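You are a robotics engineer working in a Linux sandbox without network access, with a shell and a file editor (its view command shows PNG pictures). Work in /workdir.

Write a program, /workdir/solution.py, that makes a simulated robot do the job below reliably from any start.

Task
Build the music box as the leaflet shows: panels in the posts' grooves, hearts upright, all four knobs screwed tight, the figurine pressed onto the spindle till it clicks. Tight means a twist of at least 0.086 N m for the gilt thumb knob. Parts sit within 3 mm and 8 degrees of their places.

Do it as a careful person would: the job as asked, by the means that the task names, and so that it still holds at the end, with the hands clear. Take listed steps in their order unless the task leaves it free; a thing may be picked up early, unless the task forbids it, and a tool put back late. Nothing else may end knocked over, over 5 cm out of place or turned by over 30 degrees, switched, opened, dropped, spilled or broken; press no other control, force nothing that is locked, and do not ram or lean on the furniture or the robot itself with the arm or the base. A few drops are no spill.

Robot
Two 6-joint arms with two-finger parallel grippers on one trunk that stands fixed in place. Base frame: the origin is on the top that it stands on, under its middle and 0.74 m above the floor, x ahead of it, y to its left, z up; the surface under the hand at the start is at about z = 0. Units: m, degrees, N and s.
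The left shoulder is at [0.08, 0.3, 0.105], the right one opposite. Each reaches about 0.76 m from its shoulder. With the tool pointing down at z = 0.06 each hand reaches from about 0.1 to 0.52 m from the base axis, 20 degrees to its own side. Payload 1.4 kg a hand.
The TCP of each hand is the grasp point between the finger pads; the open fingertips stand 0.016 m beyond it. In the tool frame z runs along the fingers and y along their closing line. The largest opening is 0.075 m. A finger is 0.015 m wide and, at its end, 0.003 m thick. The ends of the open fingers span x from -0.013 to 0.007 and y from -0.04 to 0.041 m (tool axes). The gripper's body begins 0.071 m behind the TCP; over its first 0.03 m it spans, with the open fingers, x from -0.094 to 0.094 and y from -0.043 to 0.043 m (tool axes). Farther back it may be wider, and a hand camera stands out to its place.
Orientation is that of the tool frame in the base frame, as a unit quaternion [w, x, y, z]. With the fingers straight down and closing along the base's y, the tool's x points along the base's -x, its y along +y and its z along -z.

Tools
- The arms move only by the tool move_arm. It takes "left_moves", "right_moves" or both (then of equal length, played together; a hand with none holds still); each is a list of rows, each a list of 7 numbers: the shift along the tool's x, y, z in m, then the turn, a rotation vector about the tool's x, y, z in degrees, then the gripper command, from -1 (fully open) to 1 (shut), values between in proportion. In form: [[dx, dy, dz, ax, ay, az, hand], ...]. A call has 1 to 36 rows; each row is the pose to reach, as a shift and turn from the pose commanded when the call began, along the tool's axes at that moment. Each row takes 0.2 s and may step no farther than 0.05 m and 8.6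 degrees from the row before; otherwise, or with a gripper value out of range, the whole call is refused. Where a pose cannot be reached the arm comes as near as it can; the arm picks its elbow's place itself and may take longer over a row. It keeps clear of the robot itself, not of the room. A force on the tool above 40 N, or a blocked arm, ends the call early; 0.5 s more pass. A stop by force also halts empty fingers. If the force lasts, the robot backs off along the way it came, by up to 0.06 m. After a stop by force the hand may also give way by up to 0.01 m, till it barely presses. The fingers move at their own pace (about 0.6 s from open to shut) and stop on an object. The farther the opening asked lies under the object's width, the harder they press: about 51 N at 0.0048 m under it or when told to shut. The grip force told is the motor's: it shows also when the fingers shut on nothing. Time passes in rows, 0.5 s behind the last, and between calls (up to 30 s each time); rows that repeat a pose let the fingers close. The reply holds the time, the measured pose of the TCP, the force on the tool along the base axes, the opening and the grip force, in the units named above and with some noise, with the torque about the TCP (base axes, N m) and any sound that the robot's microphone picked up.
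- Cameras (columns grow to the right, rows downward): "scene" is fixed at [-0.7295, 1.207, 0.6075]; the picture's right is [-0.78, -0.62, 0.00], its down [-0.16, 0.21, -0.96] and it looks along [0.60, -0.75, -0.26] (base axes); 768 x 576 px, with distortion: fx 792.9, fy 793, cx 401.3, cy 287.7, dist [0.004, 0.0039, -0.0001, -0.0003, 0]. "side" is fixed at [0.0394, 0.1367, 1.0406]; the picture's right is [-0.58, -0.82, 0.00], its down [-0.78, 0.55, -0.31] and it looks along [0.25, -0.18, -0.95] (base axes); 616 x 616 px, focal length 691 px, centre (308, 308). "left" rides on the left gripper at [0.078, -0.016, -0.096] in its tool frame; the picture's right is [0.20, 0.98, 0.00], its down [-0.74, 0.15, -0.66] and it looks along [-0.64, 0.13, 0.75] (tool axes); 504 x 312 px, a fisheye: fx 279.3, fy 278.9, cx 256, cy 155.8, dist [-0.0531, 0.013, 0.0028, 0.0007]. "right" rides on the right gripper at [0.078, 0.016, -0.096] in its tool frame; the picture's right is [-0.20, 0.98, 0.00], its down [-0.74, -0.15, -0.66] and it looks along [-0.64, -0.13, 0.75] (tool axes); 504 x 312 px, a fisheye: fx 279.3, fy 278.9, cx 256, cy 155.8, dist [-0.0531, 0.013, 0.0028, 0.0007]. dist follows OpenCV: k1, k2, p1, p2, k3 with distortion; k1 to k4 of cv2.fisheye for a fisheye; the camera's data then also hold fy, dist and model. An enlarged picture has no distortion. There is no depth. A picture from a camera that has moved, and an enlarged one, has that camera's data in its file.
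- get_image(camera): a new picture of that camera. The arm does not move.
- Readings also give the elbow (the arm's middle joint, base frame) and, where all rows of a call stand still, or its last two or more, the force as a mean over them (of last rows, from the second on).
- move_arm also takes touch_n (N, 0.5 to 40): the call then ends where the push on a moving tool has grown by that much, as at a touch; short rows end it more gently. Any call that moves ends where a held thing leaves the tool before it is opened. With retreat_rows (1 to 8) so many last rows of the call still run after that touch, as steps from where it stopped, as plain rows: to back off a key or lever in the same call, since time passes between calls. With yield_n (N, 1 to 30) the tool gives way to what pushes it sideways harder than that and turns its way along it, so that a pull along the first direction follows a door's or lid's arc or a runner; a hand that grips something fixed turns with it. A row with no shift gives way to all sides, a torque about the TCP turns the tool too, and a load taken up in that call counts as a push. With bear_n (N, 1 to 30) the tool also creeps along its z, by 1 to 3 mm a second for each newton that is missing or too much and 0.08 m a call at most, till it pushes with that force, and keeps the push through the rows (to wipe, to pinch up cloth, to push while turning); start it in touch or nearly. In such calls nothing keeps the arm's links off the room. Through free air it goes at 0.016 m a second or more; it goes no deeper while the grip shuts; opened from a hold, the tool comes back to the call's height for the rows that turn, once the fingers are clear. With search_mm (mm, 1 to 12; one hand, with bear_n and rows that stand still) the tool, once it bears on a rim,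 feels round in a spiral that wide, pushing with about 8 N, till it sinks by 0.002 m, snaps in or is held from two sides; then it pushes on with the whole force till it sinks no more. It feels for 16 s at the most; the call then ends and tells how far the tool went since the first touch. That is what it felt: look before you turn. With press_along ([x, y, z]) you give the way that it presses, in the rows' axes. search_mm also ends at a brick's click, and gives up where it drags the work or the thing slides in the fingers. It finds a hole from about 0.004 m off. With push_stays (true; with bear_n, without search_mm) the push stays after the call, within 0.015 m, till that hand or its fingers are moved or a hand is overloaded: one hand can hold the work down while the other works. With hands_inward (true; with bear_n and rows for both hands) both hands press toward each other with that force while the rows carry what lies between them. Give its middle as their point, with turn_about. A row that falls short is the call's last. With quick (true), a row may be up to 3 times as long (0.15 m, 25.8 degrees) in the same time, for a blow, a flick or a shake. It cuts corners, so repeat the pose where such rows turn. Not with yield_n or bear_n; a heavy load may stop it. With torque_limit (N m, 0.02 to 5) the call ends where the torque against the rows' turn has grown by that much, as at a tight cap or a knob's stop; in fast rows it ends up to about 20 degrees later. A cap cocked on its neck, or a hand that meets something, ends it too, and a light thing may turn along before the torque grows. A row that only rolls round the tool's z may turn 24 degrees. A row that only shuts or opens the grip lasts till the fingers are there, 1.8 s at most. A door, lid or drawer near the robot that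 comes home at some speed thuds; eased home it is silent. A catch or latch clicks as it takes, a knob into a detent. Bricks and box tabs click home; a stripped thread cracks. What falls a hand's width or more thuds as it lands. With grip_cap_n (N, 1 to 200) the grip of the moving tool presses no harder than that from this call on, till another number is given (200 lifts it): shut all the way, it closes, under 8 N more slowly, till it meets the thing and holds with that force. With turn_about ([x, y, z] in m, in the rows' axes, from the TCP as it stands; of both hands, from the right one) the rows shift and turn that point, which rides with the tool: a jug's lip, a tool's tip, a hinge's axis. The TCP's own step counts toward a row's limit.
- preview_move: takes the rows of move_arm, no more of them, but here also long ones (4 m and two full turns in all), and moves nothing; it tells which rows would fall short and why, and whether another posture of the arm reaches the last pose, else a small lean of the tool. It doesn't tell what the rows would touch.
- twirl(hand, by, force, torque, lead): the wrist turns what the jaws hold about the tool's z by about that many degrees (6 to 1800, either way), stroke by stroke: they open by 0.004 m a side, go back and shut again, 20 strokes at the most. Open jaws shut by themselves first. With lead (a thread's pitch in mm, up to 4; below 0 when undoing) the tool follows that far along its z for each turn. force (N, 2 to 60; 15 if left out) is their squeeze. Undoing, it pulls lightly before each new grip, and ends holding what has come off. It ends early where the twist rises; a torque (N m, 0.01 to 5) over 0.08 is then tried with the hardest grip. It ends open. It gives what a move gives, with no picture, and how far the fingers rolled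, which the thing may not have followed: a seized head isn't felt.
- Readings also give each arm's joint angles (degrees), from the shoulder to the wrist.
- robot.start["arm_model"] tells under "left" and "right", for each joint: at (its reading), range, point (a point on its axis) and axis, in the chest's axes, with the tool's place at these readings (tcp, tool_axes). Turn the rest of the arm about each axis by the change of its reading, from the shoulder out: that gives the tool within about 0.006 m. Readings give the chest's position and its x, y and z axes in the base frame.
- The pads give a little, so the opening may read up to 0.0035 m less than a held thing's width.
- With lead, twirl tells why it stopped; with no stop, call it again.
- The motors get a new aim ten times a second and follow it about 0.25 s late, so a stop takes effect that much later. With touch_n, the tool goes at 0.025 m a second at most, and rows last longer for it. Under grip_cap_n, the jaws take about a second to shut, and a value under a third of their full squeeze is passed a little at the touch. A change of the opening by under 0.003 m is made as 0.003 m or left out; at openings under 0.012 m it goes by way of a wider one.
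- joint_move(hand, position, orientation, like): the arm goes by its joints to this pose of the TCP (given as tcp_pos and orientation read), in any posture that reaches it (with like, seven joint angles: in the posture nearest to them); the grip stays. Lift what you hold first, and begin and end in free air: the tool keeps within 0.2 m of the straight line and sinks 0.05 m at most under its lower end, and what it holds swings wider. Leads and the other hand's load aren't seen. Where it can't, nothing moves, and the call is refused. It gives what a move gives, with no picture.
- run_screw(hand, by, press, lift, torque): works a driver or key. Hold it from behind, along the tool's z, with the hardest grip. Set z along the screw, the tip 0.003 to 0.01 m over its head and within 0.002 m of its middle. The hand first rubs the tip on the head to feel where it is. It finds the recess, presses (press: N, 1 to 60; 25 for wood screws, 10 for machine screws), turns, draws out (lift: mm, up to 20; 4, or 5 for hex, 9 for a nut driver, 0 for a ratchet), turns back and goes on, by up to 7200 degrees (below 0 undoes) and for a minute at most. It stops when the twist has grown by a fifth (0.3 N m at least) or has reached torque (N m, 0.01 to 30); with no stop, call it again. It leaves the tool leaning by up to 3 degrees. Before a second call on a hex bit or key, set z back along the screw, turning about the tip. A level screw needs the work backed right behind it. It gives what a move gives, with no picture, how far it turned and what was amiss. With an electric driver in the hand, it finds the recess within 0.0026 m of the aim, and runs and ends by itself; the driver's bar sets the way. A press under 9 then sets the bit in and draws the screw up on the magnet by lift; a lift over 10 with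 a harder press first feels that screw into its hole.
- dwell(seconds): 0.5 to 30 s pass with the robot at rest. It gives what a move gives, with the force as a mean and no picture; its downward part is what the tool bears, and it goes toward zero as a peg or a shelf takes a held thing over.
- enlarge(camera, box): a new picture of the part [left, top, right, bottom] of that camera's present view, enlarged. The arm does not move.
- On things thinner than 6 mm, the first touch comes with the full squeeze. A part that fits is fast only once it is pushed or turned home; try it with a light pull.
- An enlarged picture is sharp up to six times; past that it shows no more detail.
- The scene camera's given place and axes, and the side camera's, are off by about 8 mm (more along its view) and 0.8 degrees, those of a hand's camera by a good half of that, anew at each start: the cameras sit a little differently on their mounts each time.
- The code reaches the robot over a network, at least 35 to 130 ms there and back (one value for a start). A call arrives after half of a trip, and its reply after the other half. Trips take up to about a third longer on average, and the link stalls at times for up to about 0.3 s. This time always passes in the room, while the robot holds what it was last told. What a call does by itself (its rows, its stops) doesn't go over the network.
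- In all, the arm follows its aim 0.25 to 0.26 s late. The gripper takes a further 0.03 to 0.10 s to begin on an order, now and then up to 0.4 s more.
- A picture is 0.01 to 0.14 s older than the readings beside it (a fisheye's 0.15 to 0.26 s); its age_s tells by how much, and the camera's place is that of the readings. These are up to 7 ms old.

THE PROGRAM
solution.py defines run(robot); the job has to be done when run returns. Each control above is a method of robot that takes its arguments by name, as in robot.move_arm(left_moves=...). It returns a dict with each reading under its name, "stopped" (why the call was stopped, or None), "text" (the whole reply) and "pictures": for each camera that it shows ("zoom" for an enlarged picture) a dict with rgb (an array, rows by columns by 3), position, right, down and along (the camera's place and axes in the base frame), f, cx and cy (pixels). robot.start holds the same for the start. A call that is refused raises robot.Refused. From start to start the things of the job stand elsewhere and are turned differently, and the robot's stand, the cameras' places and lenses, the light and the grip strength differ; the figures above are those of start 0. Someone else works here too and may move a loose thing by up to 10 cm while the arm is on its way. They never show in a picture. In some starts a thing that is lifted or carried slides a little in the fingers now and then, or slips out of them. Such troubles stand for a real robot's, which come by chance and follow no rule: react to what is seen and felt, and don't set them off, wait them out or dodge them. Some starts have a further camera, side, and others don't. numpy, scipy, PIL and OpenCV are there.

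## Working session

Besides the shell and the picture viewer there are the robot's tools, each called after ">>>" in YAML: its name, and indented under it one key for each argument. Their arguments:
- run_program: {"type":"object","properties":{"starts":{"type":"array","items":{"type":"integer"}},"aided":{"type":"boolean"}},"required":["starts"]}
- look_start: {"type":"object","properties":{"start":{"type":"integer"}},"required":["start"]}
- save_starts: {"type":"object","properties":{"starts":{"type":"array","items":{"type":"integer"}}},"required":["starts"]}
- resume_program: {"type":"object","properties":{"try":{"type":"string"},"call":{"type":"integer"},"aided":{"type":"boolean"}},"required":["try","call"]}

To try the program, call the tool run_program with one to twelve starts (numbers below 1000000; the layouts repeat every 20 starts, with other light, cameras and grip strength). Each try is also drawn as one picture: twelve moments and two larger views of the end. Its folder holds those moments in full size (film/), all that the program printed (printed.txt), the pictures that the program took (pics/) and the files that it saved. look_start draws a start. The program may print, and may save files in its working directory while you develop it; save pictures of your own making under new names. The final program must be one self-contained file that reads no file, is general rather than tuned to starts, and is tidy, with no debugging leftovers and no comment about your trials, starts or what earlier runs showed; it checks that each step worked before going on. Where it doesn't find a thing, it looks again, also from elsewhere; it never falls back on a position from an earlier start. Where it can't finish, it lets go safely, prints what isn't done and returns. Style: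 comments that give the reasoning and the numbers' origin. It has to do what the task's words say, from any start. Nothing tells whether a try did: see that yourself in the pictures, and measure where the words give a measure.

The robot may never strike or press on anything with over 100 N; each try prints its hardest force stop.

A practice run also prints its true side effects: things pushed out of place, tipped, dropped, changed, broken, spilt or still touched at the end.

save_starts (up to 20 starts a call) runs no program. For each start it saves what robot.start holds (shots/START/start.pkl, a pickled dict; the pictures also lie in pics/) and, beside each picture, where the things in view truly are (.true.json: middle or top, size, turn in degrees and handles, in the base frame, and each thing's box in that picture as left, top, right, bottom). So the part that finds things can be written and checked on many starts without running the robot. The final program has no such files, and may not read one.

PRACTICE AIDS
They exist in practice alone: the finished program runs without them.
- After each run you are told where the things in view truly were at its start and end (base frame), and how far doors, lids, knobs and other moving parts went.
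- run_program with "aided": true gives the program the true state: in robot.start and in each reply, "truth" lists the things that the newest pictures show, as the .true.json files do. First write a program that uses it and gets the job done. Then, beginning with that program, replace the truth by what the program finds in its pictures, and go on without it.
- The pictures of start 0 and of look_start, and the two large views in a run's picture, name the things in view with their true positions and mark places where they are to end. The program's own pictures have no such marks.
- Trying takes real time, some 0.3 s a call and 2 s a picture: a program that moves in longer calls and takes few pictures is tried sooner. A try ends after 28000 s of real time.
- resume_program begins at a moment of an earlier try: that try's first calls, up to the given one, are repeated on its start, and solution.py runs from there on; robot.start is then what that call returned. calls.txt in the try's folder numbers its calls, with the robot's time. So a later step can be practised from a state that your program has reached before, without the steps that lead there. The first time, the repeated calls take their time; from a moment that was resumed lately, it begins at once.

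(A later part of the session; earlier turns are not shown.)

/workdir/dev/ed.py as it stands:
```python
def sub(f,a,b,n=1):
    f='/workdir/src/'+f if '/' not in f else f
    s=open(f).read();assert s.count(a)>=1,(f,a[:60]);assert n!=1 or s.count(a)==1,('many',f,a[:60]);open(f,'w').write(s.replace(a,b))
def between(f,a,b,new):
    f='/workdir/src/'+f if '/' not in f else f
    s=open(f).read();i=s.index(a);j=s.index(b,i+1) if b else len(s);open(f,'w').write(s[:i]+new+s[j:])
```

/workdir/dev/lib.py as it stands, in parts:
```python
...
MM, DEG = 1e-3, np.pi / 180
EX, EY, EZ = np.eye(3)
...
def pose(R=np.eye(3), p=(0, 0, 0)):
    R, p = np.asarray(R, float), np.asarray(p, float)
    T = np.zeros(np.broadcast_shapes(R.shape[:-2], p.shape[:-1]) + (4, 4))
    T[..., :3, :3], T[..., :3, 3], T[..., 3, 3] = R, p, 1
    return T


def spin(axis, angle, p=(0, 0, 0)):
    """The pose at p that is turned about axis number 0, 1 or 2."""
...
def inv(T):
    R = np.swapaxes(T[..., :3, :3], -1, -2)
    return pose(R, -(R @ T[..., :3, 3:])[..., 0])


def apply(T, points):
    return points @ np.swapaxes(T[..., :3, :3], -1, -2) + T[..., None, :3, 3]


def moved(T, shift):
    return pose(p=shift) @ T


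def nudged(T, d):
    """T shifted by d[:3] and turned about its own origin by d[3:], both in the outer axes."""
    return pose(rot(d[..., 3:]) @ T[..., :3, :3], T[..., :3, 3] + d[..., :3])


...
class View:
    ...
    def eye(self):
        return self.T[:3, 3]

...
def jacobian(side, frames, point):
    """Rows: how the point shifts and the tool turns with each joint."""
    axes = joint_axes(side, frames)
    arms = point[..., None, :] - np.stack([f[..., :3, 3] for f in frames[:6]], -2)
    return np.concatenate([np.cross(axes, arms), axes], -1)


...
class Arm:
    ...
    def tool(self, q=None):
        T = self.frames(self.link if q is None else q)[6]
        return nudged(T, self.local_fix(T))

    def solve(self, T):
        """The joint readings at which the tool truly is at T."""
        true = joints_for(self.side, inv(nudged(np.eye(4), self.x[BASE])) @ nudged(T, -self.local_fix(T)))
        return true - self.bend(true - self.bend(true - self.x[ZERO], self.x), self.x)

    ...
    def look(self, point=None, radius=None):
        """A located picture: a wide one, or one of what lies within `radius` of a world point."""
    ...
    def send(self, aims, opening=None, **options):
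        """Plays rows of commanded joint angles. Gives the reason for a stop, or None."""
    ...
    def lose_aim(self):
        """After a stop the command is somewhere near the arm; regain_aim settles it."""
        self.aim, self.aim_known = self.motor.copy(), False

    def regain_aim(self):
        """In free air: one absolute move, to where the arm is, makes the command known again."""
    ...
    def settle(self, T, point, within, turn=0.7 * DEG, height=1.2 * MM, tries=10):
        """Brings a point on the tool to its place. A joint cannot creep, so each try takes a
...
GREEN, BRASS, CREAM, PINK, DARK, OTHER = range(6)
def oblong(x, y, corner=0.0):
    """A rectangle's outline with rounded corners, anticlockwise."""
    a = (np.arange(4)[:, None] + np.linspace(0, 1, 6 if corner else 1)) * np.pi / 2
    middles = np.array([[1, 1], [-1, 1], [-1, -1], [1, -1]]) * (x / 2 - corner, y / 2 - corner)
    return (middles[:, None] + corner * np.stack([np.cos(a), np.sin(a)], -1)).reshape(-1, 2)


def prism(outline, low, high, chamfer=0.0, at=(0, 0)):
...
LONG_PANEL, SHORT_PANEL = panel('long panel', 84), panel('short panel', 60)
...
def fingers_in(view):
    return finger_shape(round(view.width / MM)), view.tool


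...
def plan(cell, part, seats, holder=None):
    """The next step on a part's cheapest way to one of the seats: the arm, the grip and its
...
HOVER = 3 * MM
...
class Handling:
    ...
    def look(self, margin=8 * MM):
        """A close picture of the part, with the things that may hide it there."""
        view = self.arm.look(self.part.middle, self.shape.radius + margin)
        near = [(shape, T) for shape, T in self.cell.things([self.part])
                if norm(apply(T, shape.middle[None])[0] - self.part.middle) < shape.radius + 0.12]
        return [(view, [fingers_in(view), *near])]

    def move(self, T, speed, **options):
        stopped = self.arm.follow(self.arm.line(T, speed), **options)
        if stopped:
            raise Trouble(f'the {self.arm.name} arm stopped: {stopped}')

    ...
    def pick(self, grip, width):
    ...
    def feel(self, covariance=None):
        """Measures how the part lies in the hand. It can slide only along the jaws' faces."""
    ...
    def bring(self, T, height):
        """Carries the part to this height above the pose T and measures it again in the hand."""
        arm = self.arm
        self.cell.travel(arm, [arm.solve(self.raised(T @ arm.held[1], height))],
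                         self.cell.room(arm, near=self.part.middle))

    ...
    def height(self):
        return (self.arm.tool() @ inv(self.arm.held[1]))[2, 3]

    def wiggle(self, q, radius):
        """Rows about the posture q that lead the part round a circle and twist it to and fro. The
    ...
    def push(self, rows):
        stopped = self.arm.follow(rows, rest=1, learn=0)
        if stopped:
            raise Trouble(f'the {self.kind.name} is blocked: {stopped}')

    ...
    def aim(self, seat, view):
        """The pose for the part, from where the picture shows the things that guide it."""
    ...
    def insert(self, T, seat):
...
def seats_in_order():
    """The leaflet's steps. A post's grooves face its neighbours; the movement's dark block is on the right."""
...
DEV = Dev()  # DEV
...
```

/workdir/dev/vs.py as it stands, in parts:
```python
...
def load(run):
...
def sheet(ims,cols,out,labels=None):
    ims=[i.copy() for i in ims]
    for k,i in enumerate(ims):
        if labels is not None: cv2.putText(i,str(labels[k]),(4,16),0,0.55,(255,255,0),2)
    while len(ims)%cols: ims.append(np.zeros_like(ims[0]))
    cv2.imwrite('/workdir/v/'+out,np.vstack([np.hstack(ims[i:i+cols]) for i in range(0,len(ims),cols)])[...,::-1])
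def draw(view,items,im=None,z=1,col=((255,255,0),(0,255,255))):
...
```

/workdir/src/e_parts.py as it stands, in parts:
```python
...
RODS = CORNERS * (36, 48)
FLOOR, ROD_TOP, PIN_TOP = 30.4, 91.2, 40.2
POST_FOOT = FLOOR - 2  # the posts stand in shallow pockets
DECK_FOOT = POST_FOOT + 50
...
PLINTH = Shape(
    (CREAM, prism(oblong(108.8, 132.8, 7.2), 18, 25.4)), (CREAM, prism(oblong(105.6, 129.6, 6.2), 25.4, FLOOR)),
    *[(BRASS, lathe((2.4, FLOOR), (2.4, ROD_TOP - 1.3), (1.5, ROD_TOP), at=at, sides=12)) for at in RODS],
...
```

>>> run_program:
  starts: [2,9]

```text
start 2: the program ran to its end; ended at 624 s after 319 calls; force stops 0; side effects: music panel is still touched; picture: runs/014_start2/film.png
truly, at the start (base frame, m): musical movement middle [0.368, 0.098, 0.054], turned -108.0 degrees; grooved corner post middle [0.268, 0.05, 0.043], turned 93.0 degrees; grooved corner post middle [0.392, -0.161, 0.043], turned -91.0 degrees; grooved corner post middle [0.143, -0.062, 0.043], turned -148.0 degrees; grooved corner post middle [0.152, 0.058, 0.043], turned -113.0 degrees; long striped panel middle [0.37, 0.24, 0.041], turned -90.0 degrees; long striped panel middle [0.31, 0.24, 0.041], turned -90.0 degrees; short striped panel middle [0.25, 0.24, 0.041], turned -90.0 degrees; short striped panel middle [0.19, 0.24, 0.041], turned -90.0 degrees; music box deck middle [0.335, -0.295, 0.027], turned -90.0 degrees; gilt thumb knob middle [0.22, -0.22, 0.028], turned -90.0 degrees; gilt thumb knob middle [0.22, -0.275, 0.028], turned -90.0 degrees; gilt thumb knob middle [0.22, -0.33, 0.028], turned -90.0 degrees; gilt thumb knob middle [0.22, -0.385, 0.028], turned -90.0 degrees; turntable figurine middle [0.285, -0.41, 0.034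], turned -46.0 degrees; pink baby t-shirt middle [0.218, 0.476, 0.034], its own corners (two of the hem, then the upper outer ends) [[0.17, 0.437, 0.002], [0.201, 0.454, 0.002], [0.298, 0.425, 0.006], [0.181, 0.566, 0.001]], the middle of its top edge [0.298, 0.519, 0.008], 23% lying open
truly, at the end (base frame, m): musical movement middle [0.296, -0.07, 0.067], turned -90.0 degrees; grooved corner post middle [0.26, -0.118, 0.053], turned 0.0 degrees; grooved corner post middle [0.331, -0.022, 0.053], turned -180.0 degrees; grooved corner post middle [0.259, -0.022, 0.053], turned -90.0 degrees; grooved corner post middle [0.332, -0.118, 0.053], turned 90.0 degrees; long striped panel middle [0.26, -0.07, 0.054], turned -90.0 degrees; long striped panel middle [0.31, 0.24, 0.041], turned -90.0 degrees; short striped panel middle [0.25, 0.24, 0.041], turned -90.0 degrees; short striped panel middle [0.19, 0.24, 0.041], turned -90.0 degrees; music box deck middle [0.335, -0.295, 0.027], turned -90.0 degrees; gilt thumb knob middle [0.22, -0.22, 0.028], turned -90.0 degrees; gilt thumb knob middle [0.22, -0.275, 0.028], turned -90.0 degrees; gilt thumb knob middle [0.22, -0.33, 0.028], turned -90.0 degrees; gilt thumb knob middle [0.22, -0.385, 0.028], turned -90.0 degrees; turntable figurine middle [0.286, -0.41, 0.034], turned -46.0 degrees; music box plinth middle [0.296, -0.07, 0.055], turned -90.0 degrees
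the long panel does not go home

start 9: the program ran to its end; ended at 191 s after 94 calls; force stops 0; side effects: none; picture: runs/014_start9/film.png
truly, at the start (base frame, m): musical movement middle [0.399, 0.12, 0.054], turned -117.0 degrees; grooved corner post middle [0.297, 0.032, 0.043], turned 97.0 degrees; grooved corner post middle [0.409, -0.162, 0.043], turned 84.0 degrees; grooved corner post middle [0.167, -0.114, 0.025], turned -14.0 degrees; grooved corner post middle [0.145, 0.043, 0.025], turned -5.0 degrees; long striped panel middle [0.42, 0.24, 0.041], turned -90.0 degrees; long striped panel middle [0.36, 0.24, 0.041], turned -90.0 degrees; short striped panel middle [0.3, 0.24, 0.041], turned -90.0 degrees; short striped panel middle [0.24, 0.24, 0.041], turned -90.0 degrees; music box deck middle [0.427, -0.294, 0.027], turned 22.0 degrees; gilt thumb knob middle [0.27, -0.22, 0.028], turned -90.0 degrees; gilt thumb knob middle [0.27, -0.275, 0.028], turned -90.0 degrees; gilt thumb knob middle [0.27, -0.33, 0.028], turned -90.0 degrees; gilt thumb knob middle [0.27, -0.385, 0.028], turned -90.0 degrees; turntable figurine middle [0.299, -0.467, 0.034], turned 24.0 degrees; pink baby t-shirt middle [0.268, 0.476, 0.034], its own corners (two of the hem, then the upper outer ends) [[0.22, 0.437, 0.002], [0.251, 0.454, 0.002], [0.348, 0.425, 0.006], [0.231, 0.566, 0.001]], the middle of its top edge [0.348, 0.519, 0.008], 23% lying open
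truly, at the end (base frame, m): musical movement middle [0.346, -0.069, 0.067], turned -90.0 degrees; grooved corner post middle [0.31, -0.117, 0.056], turned 22.0 degrees; grooved corner post middle [0.409, -0.162, 0.043], turned 84.0 degrees; grooved corner post middle [0.167, -0.114, 0.025], turned -14.0 degrees; grooved corner post middle [0.145, 0.043, 0.025], turned -5.0 degrees; long striped panel middle [0.42, 0.24, 0.041], turned -90.0 degrees; long striped panel middle [0.36, 0.24, 0.041], turned -90.0 degrees; short striped panel middle [0.3, 0.24, 0.041], turned -90.0 degrees; short striped panel middle [0.24, 0.24, 0.041], turned -90.0 degrees; music box deck middle [0.427, -0.294, 0.027], turned 22.0 degrees; gilt thumb knob middle [0.27, -0.22, 0.028], turned -90.0 degrees; gilt thumb knob middle [0.27, -0.275, 0.028], turned -90.0 degrees; gilt thumb knob middle [0.27, -0.33, 0.028], turned -90.0 degrees; gilt thumb knob middle [0.27, -0.385, 0.028], turned -90.0 degrees; turntable figurine middle [0.299, -0.467, 0.034], turned 24.0 degrees; music box plinth middle [0.346, -0.07, 0.055], turned -90.0 degrees
the post is not seen in its place
```

```bash
cd /workdir
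grep -v -e found -e state -e plinth runs/014_start9/log.txt | tail -n +6| cut -c1-110; echo; grep -v -e found -e state -e plinth -e spot -e closed -e settled runs/014_start2/log.txt  | cut -c1-100
```

```text
[20] closed 24.6 of 26.0 52.6
[21] feel 0.46 [ 0.5 -0.5 -0.1  0.1 -0.  -0.9]
[22] feel 0.45 [-0.5 -0.1  0.2 -0.  -0.1 -0.2]
[23] settled after 5 [-0.1  0.2  1.   0.1  0.1  0.3]
[23] engage: sank -0.2 off [ 0.4 -0.4  0.2  0.1  0.3] [ 0.5 -0.2  1.2]
[23] engage: sank 0.7 off [-0.4  0.8  0.1  0.   0.1] [-3.3  4.6 -1.3]
[23] engage: sank 1.7 off [ 0.2  0.  -0.1 -0.1  0.4] [ 0.  -0.3  1.6]
[23] engage: sank 5.5 off [ 0.9 -0.5 -0.2 -0.3  0.6] [-2.6  1.2 -0.1]
[23] sink: 0 left 1.8 [ 6.1 -7.   3.2]
[23] sink: 1 left 0.5 [-3.4  0.8  2.2]
[24] seated 0.54 [0.6 0.2 0.1 0.  0.1 0.2]
[24] == post right 0.2 seat t=36
[25] spot post True ['0.61', '0.46', '0.39', '0.51'] [ 0.1 -0.3  0.8 -0.1 -0.2  0.3]
[25] settled after 0 [ 1.5 -0.7 -0.  -0.3  0.1  0.3]
[25] settled after 1 [ 0.2 -0.1  0.2 -0.4  0.2 -0. ]
[25] closed 19.5 of 20.0 52.7
[26] feel 0.58 [-1.2  0.7 -0.  -0.5  0.   0.2]
[27] feel 0.59 [ 0.1 -0.2 -0.4  0.1 -0.   0.1]
[28] settled after 7 [-0.4 -0.4  0.5 -0.  -0.  -0.5]
[28] engage: sank 6.9 off [-0.2 -0.2  0.7 -1.1 -0.5] [-3.1 -2.4 -0.8]
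[28] sink: 0 left 53.6 [4.3 2.  8.7]
[28] sink: 1 left 52.8 [ 1.4  0.7 13.3]
[28] sink: 2 left 52.8 [ 2.3  1.4 14.1]
[28] sink: 3 left 52.8 [ 1.1  1.6 12.3]
[29] seated 0.23 [ 0.4 -0.7  0.1  0.1  0.9  4.2]

[19]   closely 0.51
[37]   closely 0.00
[37] == movement left 0.1 seat t=203
[39] feel 0.47 [-0.1 -0.7  0.3  0.6 -0.5 -1. ]
[40] feel 0.49 [-0.2  0.   0.5 -0.1  0.6 -0.1]
[41] engage: sank 2.7 off [ 0.1 -0.2  0.2  0.3 -0.3] [-3.9  4.6  2.2]
[41] engage: sank 2.4 off [-0.3  0.4  0.1  0.2 -0.3] [-2.7  4.   0.1]
[41] engage: sank 2.6 off [-0.2  0.3  0.   0.2 -0.2] [ 0.1 -0.7  5.2]
[41] engage: sank 2.8 off [-0.6  0.1  0.   0.2 -0.1] [ 0.5 -0.5  5.9]
[42] feel 0.47 [ 0.1 -0.1 -0.1 -0.1  0.4 -0. ]
[43] engage: sank 1.8 off [-0.2 -0.1 -0.1 -0.  -0.5] [-2.5  4.3  1.7]
[43] engage: sank 4.9 off [-0.2 -0.2 -0.6 -0.3 -0.7] [-2.2  3.9 -1.3]
[43] sink: 0 left 2.2 [ 3.5 -6.8  3.9]
[43] sink: 1 left 0.6 [ 2.3 -3.6  7.4]
[44] seated 0.52 [ 0.4 -0.3  0.   0.1  0.   0.2]
[44] == post left 0.2 seat t=263
[46] feel 0.57 [-0.2 -0.9  0.5  0.3 -0.2 -1.1]
[47] feel 0.59 [-0.   0.2  2.2 -0.3 -0.8  0.1]
[48] engage: sank 6.1 off [-0.2  0.2 -0.3 -0.1  0.3] [-0.5  1.7  0.7]
[48] sink: 0 left 54.4 [ 1.6 -4.5  6.2]
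[48] sink: 1 left 53.1 [-2.7  2.7  5.2]
[48] sink: 2 left 53.1 [-0.3  2.   7.8]
[48] sink: 3 left 53.1 [0.5 1.1 9.2]
[49] seated 0.48 [ 0.7 -0.2  2.4 -0.2  0.   3.4]
[50] feel 0.53 [-0.3 -0.   0.3  0.1 -0.   0.4]
[50] sink: 0 left 1.8 [-0.2  0.6  7.5]
[50] sink: 1 left -1.1 [0.4 0.1 5.7]
[51] seated 0.52 [ 0.9  0.  -0.7 -0.2 -1.1  0.7]
[51] == post right 0.2 seat t=138
[53] feel 0.60 [ 0.  -0.3  0.1 -0.2 -0.1  0. ]
[54] feel 0.62 [-0.  -0.1  0.1  0.1 -0.  -0. ]
[55] engage: sank 7.4 off [ 0.4  0.3  1.1 -1.7 -0. ] [-0.5 -0.5  1.3]
[55] sink: 0 left 53.3 [ 2.6  0.5 10.2]
[55] sink: 1 left 52.7 [-0.9 -0.9 12.2]
[55] sink: 2 left 52.7 [ 0.8 -1.1 15.5]
[55] sink: 3 left 52.7 [-0.3  0.4 15.5]
[56] seated 0.44 [  0.7   0.2   3.3  -0.1  -0.4 -11.5]
[57] feel 0.58 [ 0.6 -0.3  0.4  0.4  0.3 -0.1]
[57] sink: 0 left -0.3 [ 1.1 -0.1  7.5]
[58] seated 0.54 [ 0.1 -0.9 -0.1 -0.4 -0.2 -0.9]
[58] == post right 0.6 seat t=385
[60] feel 0.63 [-1.  -0.5  0.5 -0.2 -0.  -0.6]
[61] feel 0.62 [-0.   0.   0.1 -0.   0.  -0. ]
[62] engage: sank 7.3 off [ 0.3  0.3  1.  -1.   0.5] [-1.9 -2.2 -0.4]
[62] sink: 0 left 52.8 [2.3 3.2 6.1]
[62] sink: 1 left 51.8 [ 0.3 -2.   9.9]
[62] sink: 2 left 51.8 [-0.7 -0.4 10. ]
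[62] sink: 3 left 51.7 [-0.6  1.3 10.8]
[63] seated 0.54 [ 1.   0.2  3.  -0.2 -0.3  4. ]
[64] feel 0.60 [ 0.8 -0.2  0.3  0.4  0.3  0.2]
[64] sink: 0 left 1.7 [-0.5 -0.9  8.1]
[64] sink: 1 left 1.4 [-0.1  1.7  7.5]
[64] sink: 2 left -1.1 [0.  0.4 5.6]
[65] seated 0.55 [-0.   0.1 -0.3 -0.  -0.3  0.2]
[65] == post right 0.2 seat t=450
[67] feel 0.58 [ 0.8 -1.  -0.1  0.8  0.1 -0.2]
[68] feel 0.61 [ 0.   0.1  0.1 -0.1  0.  -0.1]
[69] engage: sank 7.8 off [ 0.6  0.5  1.3 -1.3  0.5] [-2.1 -1.4 -1.1]
[69] sink: 0 left 52.7 [3.2 2.8 8. ]
[69] sink: 1 left 52.2 [ 1.3  1.5 13.3]
[69] sink: 2 left 52.0 [ 1.7  0.4 15. ]
[69] sink: 3 left 52.1 [-0.2  0.6 11.2]
[70] seated 0.59 [ 0.   0.6  3.1 -0.1 -0.3 11.1]
[71] feel 0.58 [0.5 0.1 0.3 0.1 0.  0.2]
[71] sink: 0 left 2.3 [ 0.6 -0.2  9.8]
[71] sink: 1 left 2.3 [ 2.   1.2 11.4]
[71] sink: 2 left -0.4 [0.  0.6 8.1]
[72] seated 0.57 [-0.3 -0.1 -0.2 -0.1 -0.1  0.1]
[72] == long panel left 0.3 seat t=330
[74] feel 0.36 [ 0.9 -0.6 -0.2 -0.2  0.4 -0.7]
[75] feel 0.38 [-1.3 -0.1 -0.3 -0.  -1.1  0.2]
[76] grooves [-42.3   0.9  43.    0.4]
[76] engage: sank -0.1 off [-0.1 -0.5  0.1  0.5  0.1] [-2.5  3.8  1.9]
[76] engage: sank -0.6 off [-1.   1.5  0.1  0.5  0.1] [-0.2  0.6  3.4]
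[76] engage: sank -0.3 off [-1.1  1.5  0.1  0.5  0.2] [ 2.4 -4.3  8.8]
[76] engage: sank -0.2 off [-1.   1.6  0.1  0.5  0.2] [ 2.9 -3.8  9.5]
[77] feel 0.40 [ 0.  -0.   0.  -0.1  0.3  0.1]
[78] grooves [-42.    0.8  43.    0.7]
[78] engage: sank 9.7 off [ 0.4 -0.9 -1.2 -0.4  0.5] [-1.1  2.2  0. ]
[78] sink: 0 left 22.3 [ 2.8 -6.6  2. ]
[78] sink: 0 left 9.1 [ 0.5 -1.2  2.9]
[78] sink: 0 left 1.5 [ 0.4 -1.7  8.5]
[78] sink: 1 left 1.2 [-0.3 -1.4  7.4]
[78] sink: 2 left 1.1 [ 0.7 -0.6  6.6]
[78] sink: 3 left 0.9 [ 0.3 -3.1  7.7]
[79] seated 0.43 [-0.5  0.2  3.   0.4 -0.4  0.5]
[80] feel 0.24 [ 1.2 -0.1 -0.2 -0.3  0.2  0.4]
[80] sink: 0 left 2.3 [ 0.1 -4.4 10.2]
[80] sink: 1 left 2.2 [-1.1 -1.7  7.7]
[80] sink: 2 left 2.3 [ 0.8 -2.   7.9]
[80] sink: 3 left 2.4 [ 2.2 -5.7 10.8]
[81] seated 0.46 [ 0.1  0.4  3.1  0.9 -0.3  0.7]
[82] feel 0.22 [ 1.4  0.1 -0.2 -0.1 -0.2 -0.2]
[82] sink: 0 left 2.5 [ 1.2 -3.5  9.6]
[82] sink: 1 left 2.6 [ 1.5 -5.2  9.7]
[82] sink: 2 left 2.5 [ 0.  -0.1  6.3]
[82] sink: 3 left 2.4 [ 1.4 -3.   7.2]
[83] seated 0.44 [ 0.   0.4  3.2  0.9 -0.3  0.4]
[84] feel 0.28 [ 1.4 -0.1 -0.2  0.1  0.4  0.1]
```

```bash
cd /workdir/dev; export OPENBLAS_NUM_THREADS=1; cat > t.py <<'E'
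from vs import *
V=load('014_start2')
ims=[draw(V[k],[(LONG_PANEL.shape,V.meta[j]['held'][0][1]@np.eye(4) if k==j else V.meta[k]['tool']@inv(V.meta[j]['tool'])@V.meta[j]['held'][0][1]),fingers_in(V[k])][:1],z=1) for k,j in ((74,75),(75,76))]+[V[79].rgb]
sheet(ims,3,'a.png')
E
python3 t.py
```

```text
(no output)
```

View /workdir/v/a.png

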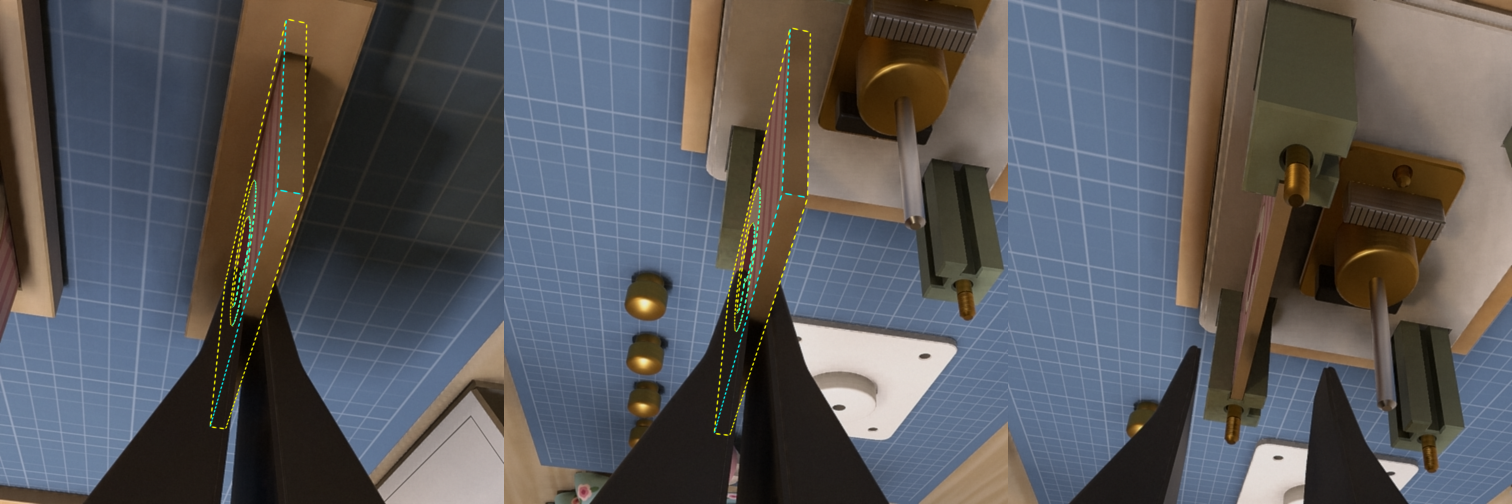

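```bash
cd /workdir; cat > /tmp/e.py <<'E'
import sys;sys.path.insert(0,'/workdir/dev')
from ed import *
f='e_parts.py'
sub(f,"FLOOR, ROD_TOP, PIN_TOP = 30.4, 91.2, 40.2\nPOST_FOOT = FLOOR - 2 ","FLOOR, ROD_TOP, PIN_TOP = 31, 91.2, 40.2\nPOST_FOOT = FLOOR - 3 ")
sub(f,"(CREAM, prism(oblong(105.6, 129.6, 6.2), 25.4, FLOOR)),","(CREAM, prism(oblong(105.6, 129.6, 6.2), 25.4, FLOOR, 0.6)),")
E
python3 /tmp/e.py; grep -n -B1 -A1 "== long" runs/014_start2/log.txt; grep -n -B1 "== " runs/014_start9/log.txt
cat > dev/x7.py <<'E'
def run(robot):
    DEV.on=True;groups=seats_in_order()
    c=DEV.load(robot,groups,'014_start2',CALL)
    seats=groups[2];part=[p for p in c.parts if p.kind is LONG_PANEL][0]
    tot,arm,grip,width,T,seat=plan(c,part,seats)
    h=Handling(c,arm,part);h.pick(grip,width)
    tot,_,_,_,T,seat=plan(c,part,seats,arm)
    h.bring(T,seat.rise);rng=np.random.default_rng(1);entry=seat.entry
    def sank(): return (entry-h.height())/MM
    def start(T,gap_=HOVER,tries=6):
        point = inv(arm.held[1])[:3, 3]
        touch = arm.solve(moved(T, (entry - T[2, 3]) * EZ) @ arm.held[1]);frames = arm.frames(touch)
        pm = np.eye(6)[1] / jacobian(arm.side, frames, apply(frames[6], point[None])[0])[1, 2]
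        hover = arm.tool(touch + gap_ * pm);h.move(hover, 0.03);arm.settle(hover, point, 0.45 * MM,tries=tries)
        return pm
    def down(pm,d):
        q=arm.link + (entry - d * MM - h.height()) * pm;h.push(np.linspace(arm.link, q, 4)[1:]);return q
    def sweep(q,at,T,ax,ay,ayaw,n=12,cyc=(1,2,1.5)):
        frames = arm.frames(q);J = jacobian(arm.side, frames, apply(frames[6]@inv(arm.held[1]), np.array([at]))[0])
        t=np.arange(1,n+1)/n*2*np.pi
        w=np.outer(ax*np.sin(cyc[0]*t),T[:2,0])+np.outer(ay*np.sin(cyc[1]*t),T[:2,1])
        rows=np.tile(q,(n,1));d=np.c_[w*MM,ayaw*DEG*np.sin(cyc[2]*t)]@np.linalg.inv(J[3:,[0,1,5]]);rows[:,3:]+=d
        rows[:,1]-=d@J[3:,2]/J[1,2];h.push(rows)
    def A(T,tr):
        q=down(start(T),5);tr.append(sank())
        for r in (1.5,2.5,4):
            if sank()>2.5: break
            sweep(q,(0,0,0),T,r*.7,r,r*.6,16,(2,3,1));tr.append(sank())
    def B(T,tr):
        U=T@pose(p=(-1.0*MM,0,1.8*MM))@spin(1,2.5*DEG)   # +x corner lower
        global_entry=None
        pm=start(U,HOVER+1.8*MM);q=down(pm,3);tr.append(sank())
        for r in (1.5,2.5,4):
            if sank()>0.3: break
            sweep(q,(0.042,0,0),T,0,r,0);tr.append(sank())
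        if sank()<0.3: return
        tr.append(99)
        rows=arm.solve(moved(T@pose(p=(0.8*MM,0,0))@spin(1,1.5*DEG),(entry-6*MM-T[2,3])*EZ)@arm.held[1]);h.push(np.linspace(arm.link,rows,4)[1:]);tr.append(sank())
        for r in (1,2,3):
            if sank()>3.3: break
            sweep(rows,(0.042,0,0),T,r,0,r,12,(1,1,2));tr.append(sank())
    def C(T,tr):
        down(start(T),2);tr.append(sank())
        st=arm.send([arm.aim]*3,bear_n=4,search_mm=3,press_along=list(-(arm.tool()[2,:3])));tr.append(sank());tr.append(str(st)[:60]);arm.lose_aim()
    def D(T,tr):
        for k in range(6):
            U=nudged(T,rng.normal(size=6)*np.array([.3*MM,.3*MM,0,0,0,.2*DEG])*(k>0))
            down(start(U,2*MM,6 if k==0 else 2),6);tr.append(sank())
            if sank()>2.5: break
    for trial in range(7):
      bias=rng.normal(size=6)*np.array([.35*MM,.35*MM,0,0,0,.25*DEG])
      for m in (A,B,C,D):
        h.feel();T=h.aim(seat,arm.look());tr=[];t=arm.reply['t']
        try: m(nudged(T,bias),tr)
        except Trouble as e: tr.append(str(e))
        print(m.__name__,'%2d s'%(arm.reply['t']-t),*[x if isinstance(x,str) else '%.1f'%x for x in tr],file=open('bench.txt','a'))
        h.move(moved(arm.tool(),(entry+12*MM-h.height())*EZ),0.03);arm.regain_aim()
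E

```

```text
134-[72] state 255
135:[72] == long panel left 0.3 seat t=330
136-[73] spot long panel True ['0.44'] [-0.3  0.3  0.   0.1  0.4  0. ]
18-[19] state 40
19:[19] == movement left 0.9 seat t=84
--
35-[24] state 66
36:[24] == post right 0.2 seat t=36
```

```bash
cd /workdir && ls && wc -l src/*.py && ls dev runs
```

```text
build.py
dev
kin0.py
lay.py
mont.py
pics
runs
shots
solution.py
src
start0
v
   86 src/a_base.py
  218 src/b_view.py
  334 src/c_arm.py
  166 src/d_shape.py
  137 src/e_parts.py
   98 src/f_room.py
  190 src/g_find.py
  172 src/h_cell.py
  132 src/i_plan.py
  274 src/j_hand.py
   11 src/k_job.py
   35 src/z_dev.py
 1853 total
dev:
__pycache__
both.sh
c1.py
c2.py
col.pkl
ed.py
f1.py
f2.py
g.py
k.py
lay.py
ld.py
lib.py
m1.py
m2.py
m3.py
p1.py
plot.py
poses1.pkl
poses10.pkl
poses12.pkl
poses16.pkl
poses3.pkl
poses4.pkl
poses5.pkl
poses6.pkl
prof.pkl
prof2.pkl
sim.py
t.py
t1.py
t10.py
t11.py
t12.py
t2.py
t3.py
t4.py
t5.py
t6.py
t7.py
t8.py
t9.py
true.pkl
vs.py
x1.py
x2.py
x3.py
x4.py
x5.py
x6.py
x7.py
xh.py

runs:
002_start0
003_start0
004_start0
004_start1
005_start0
005_start20
006_start0
007_start0
008_start0
009_start1
009_start10
009_start12
009_start16
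009_start17
009_start2
009_start3
009_start4
009_start5
009_start6
010_start0
010_start3
011_start0
012_start2
012_start9
013_start2
013_start9
014_start2
014_start9
```

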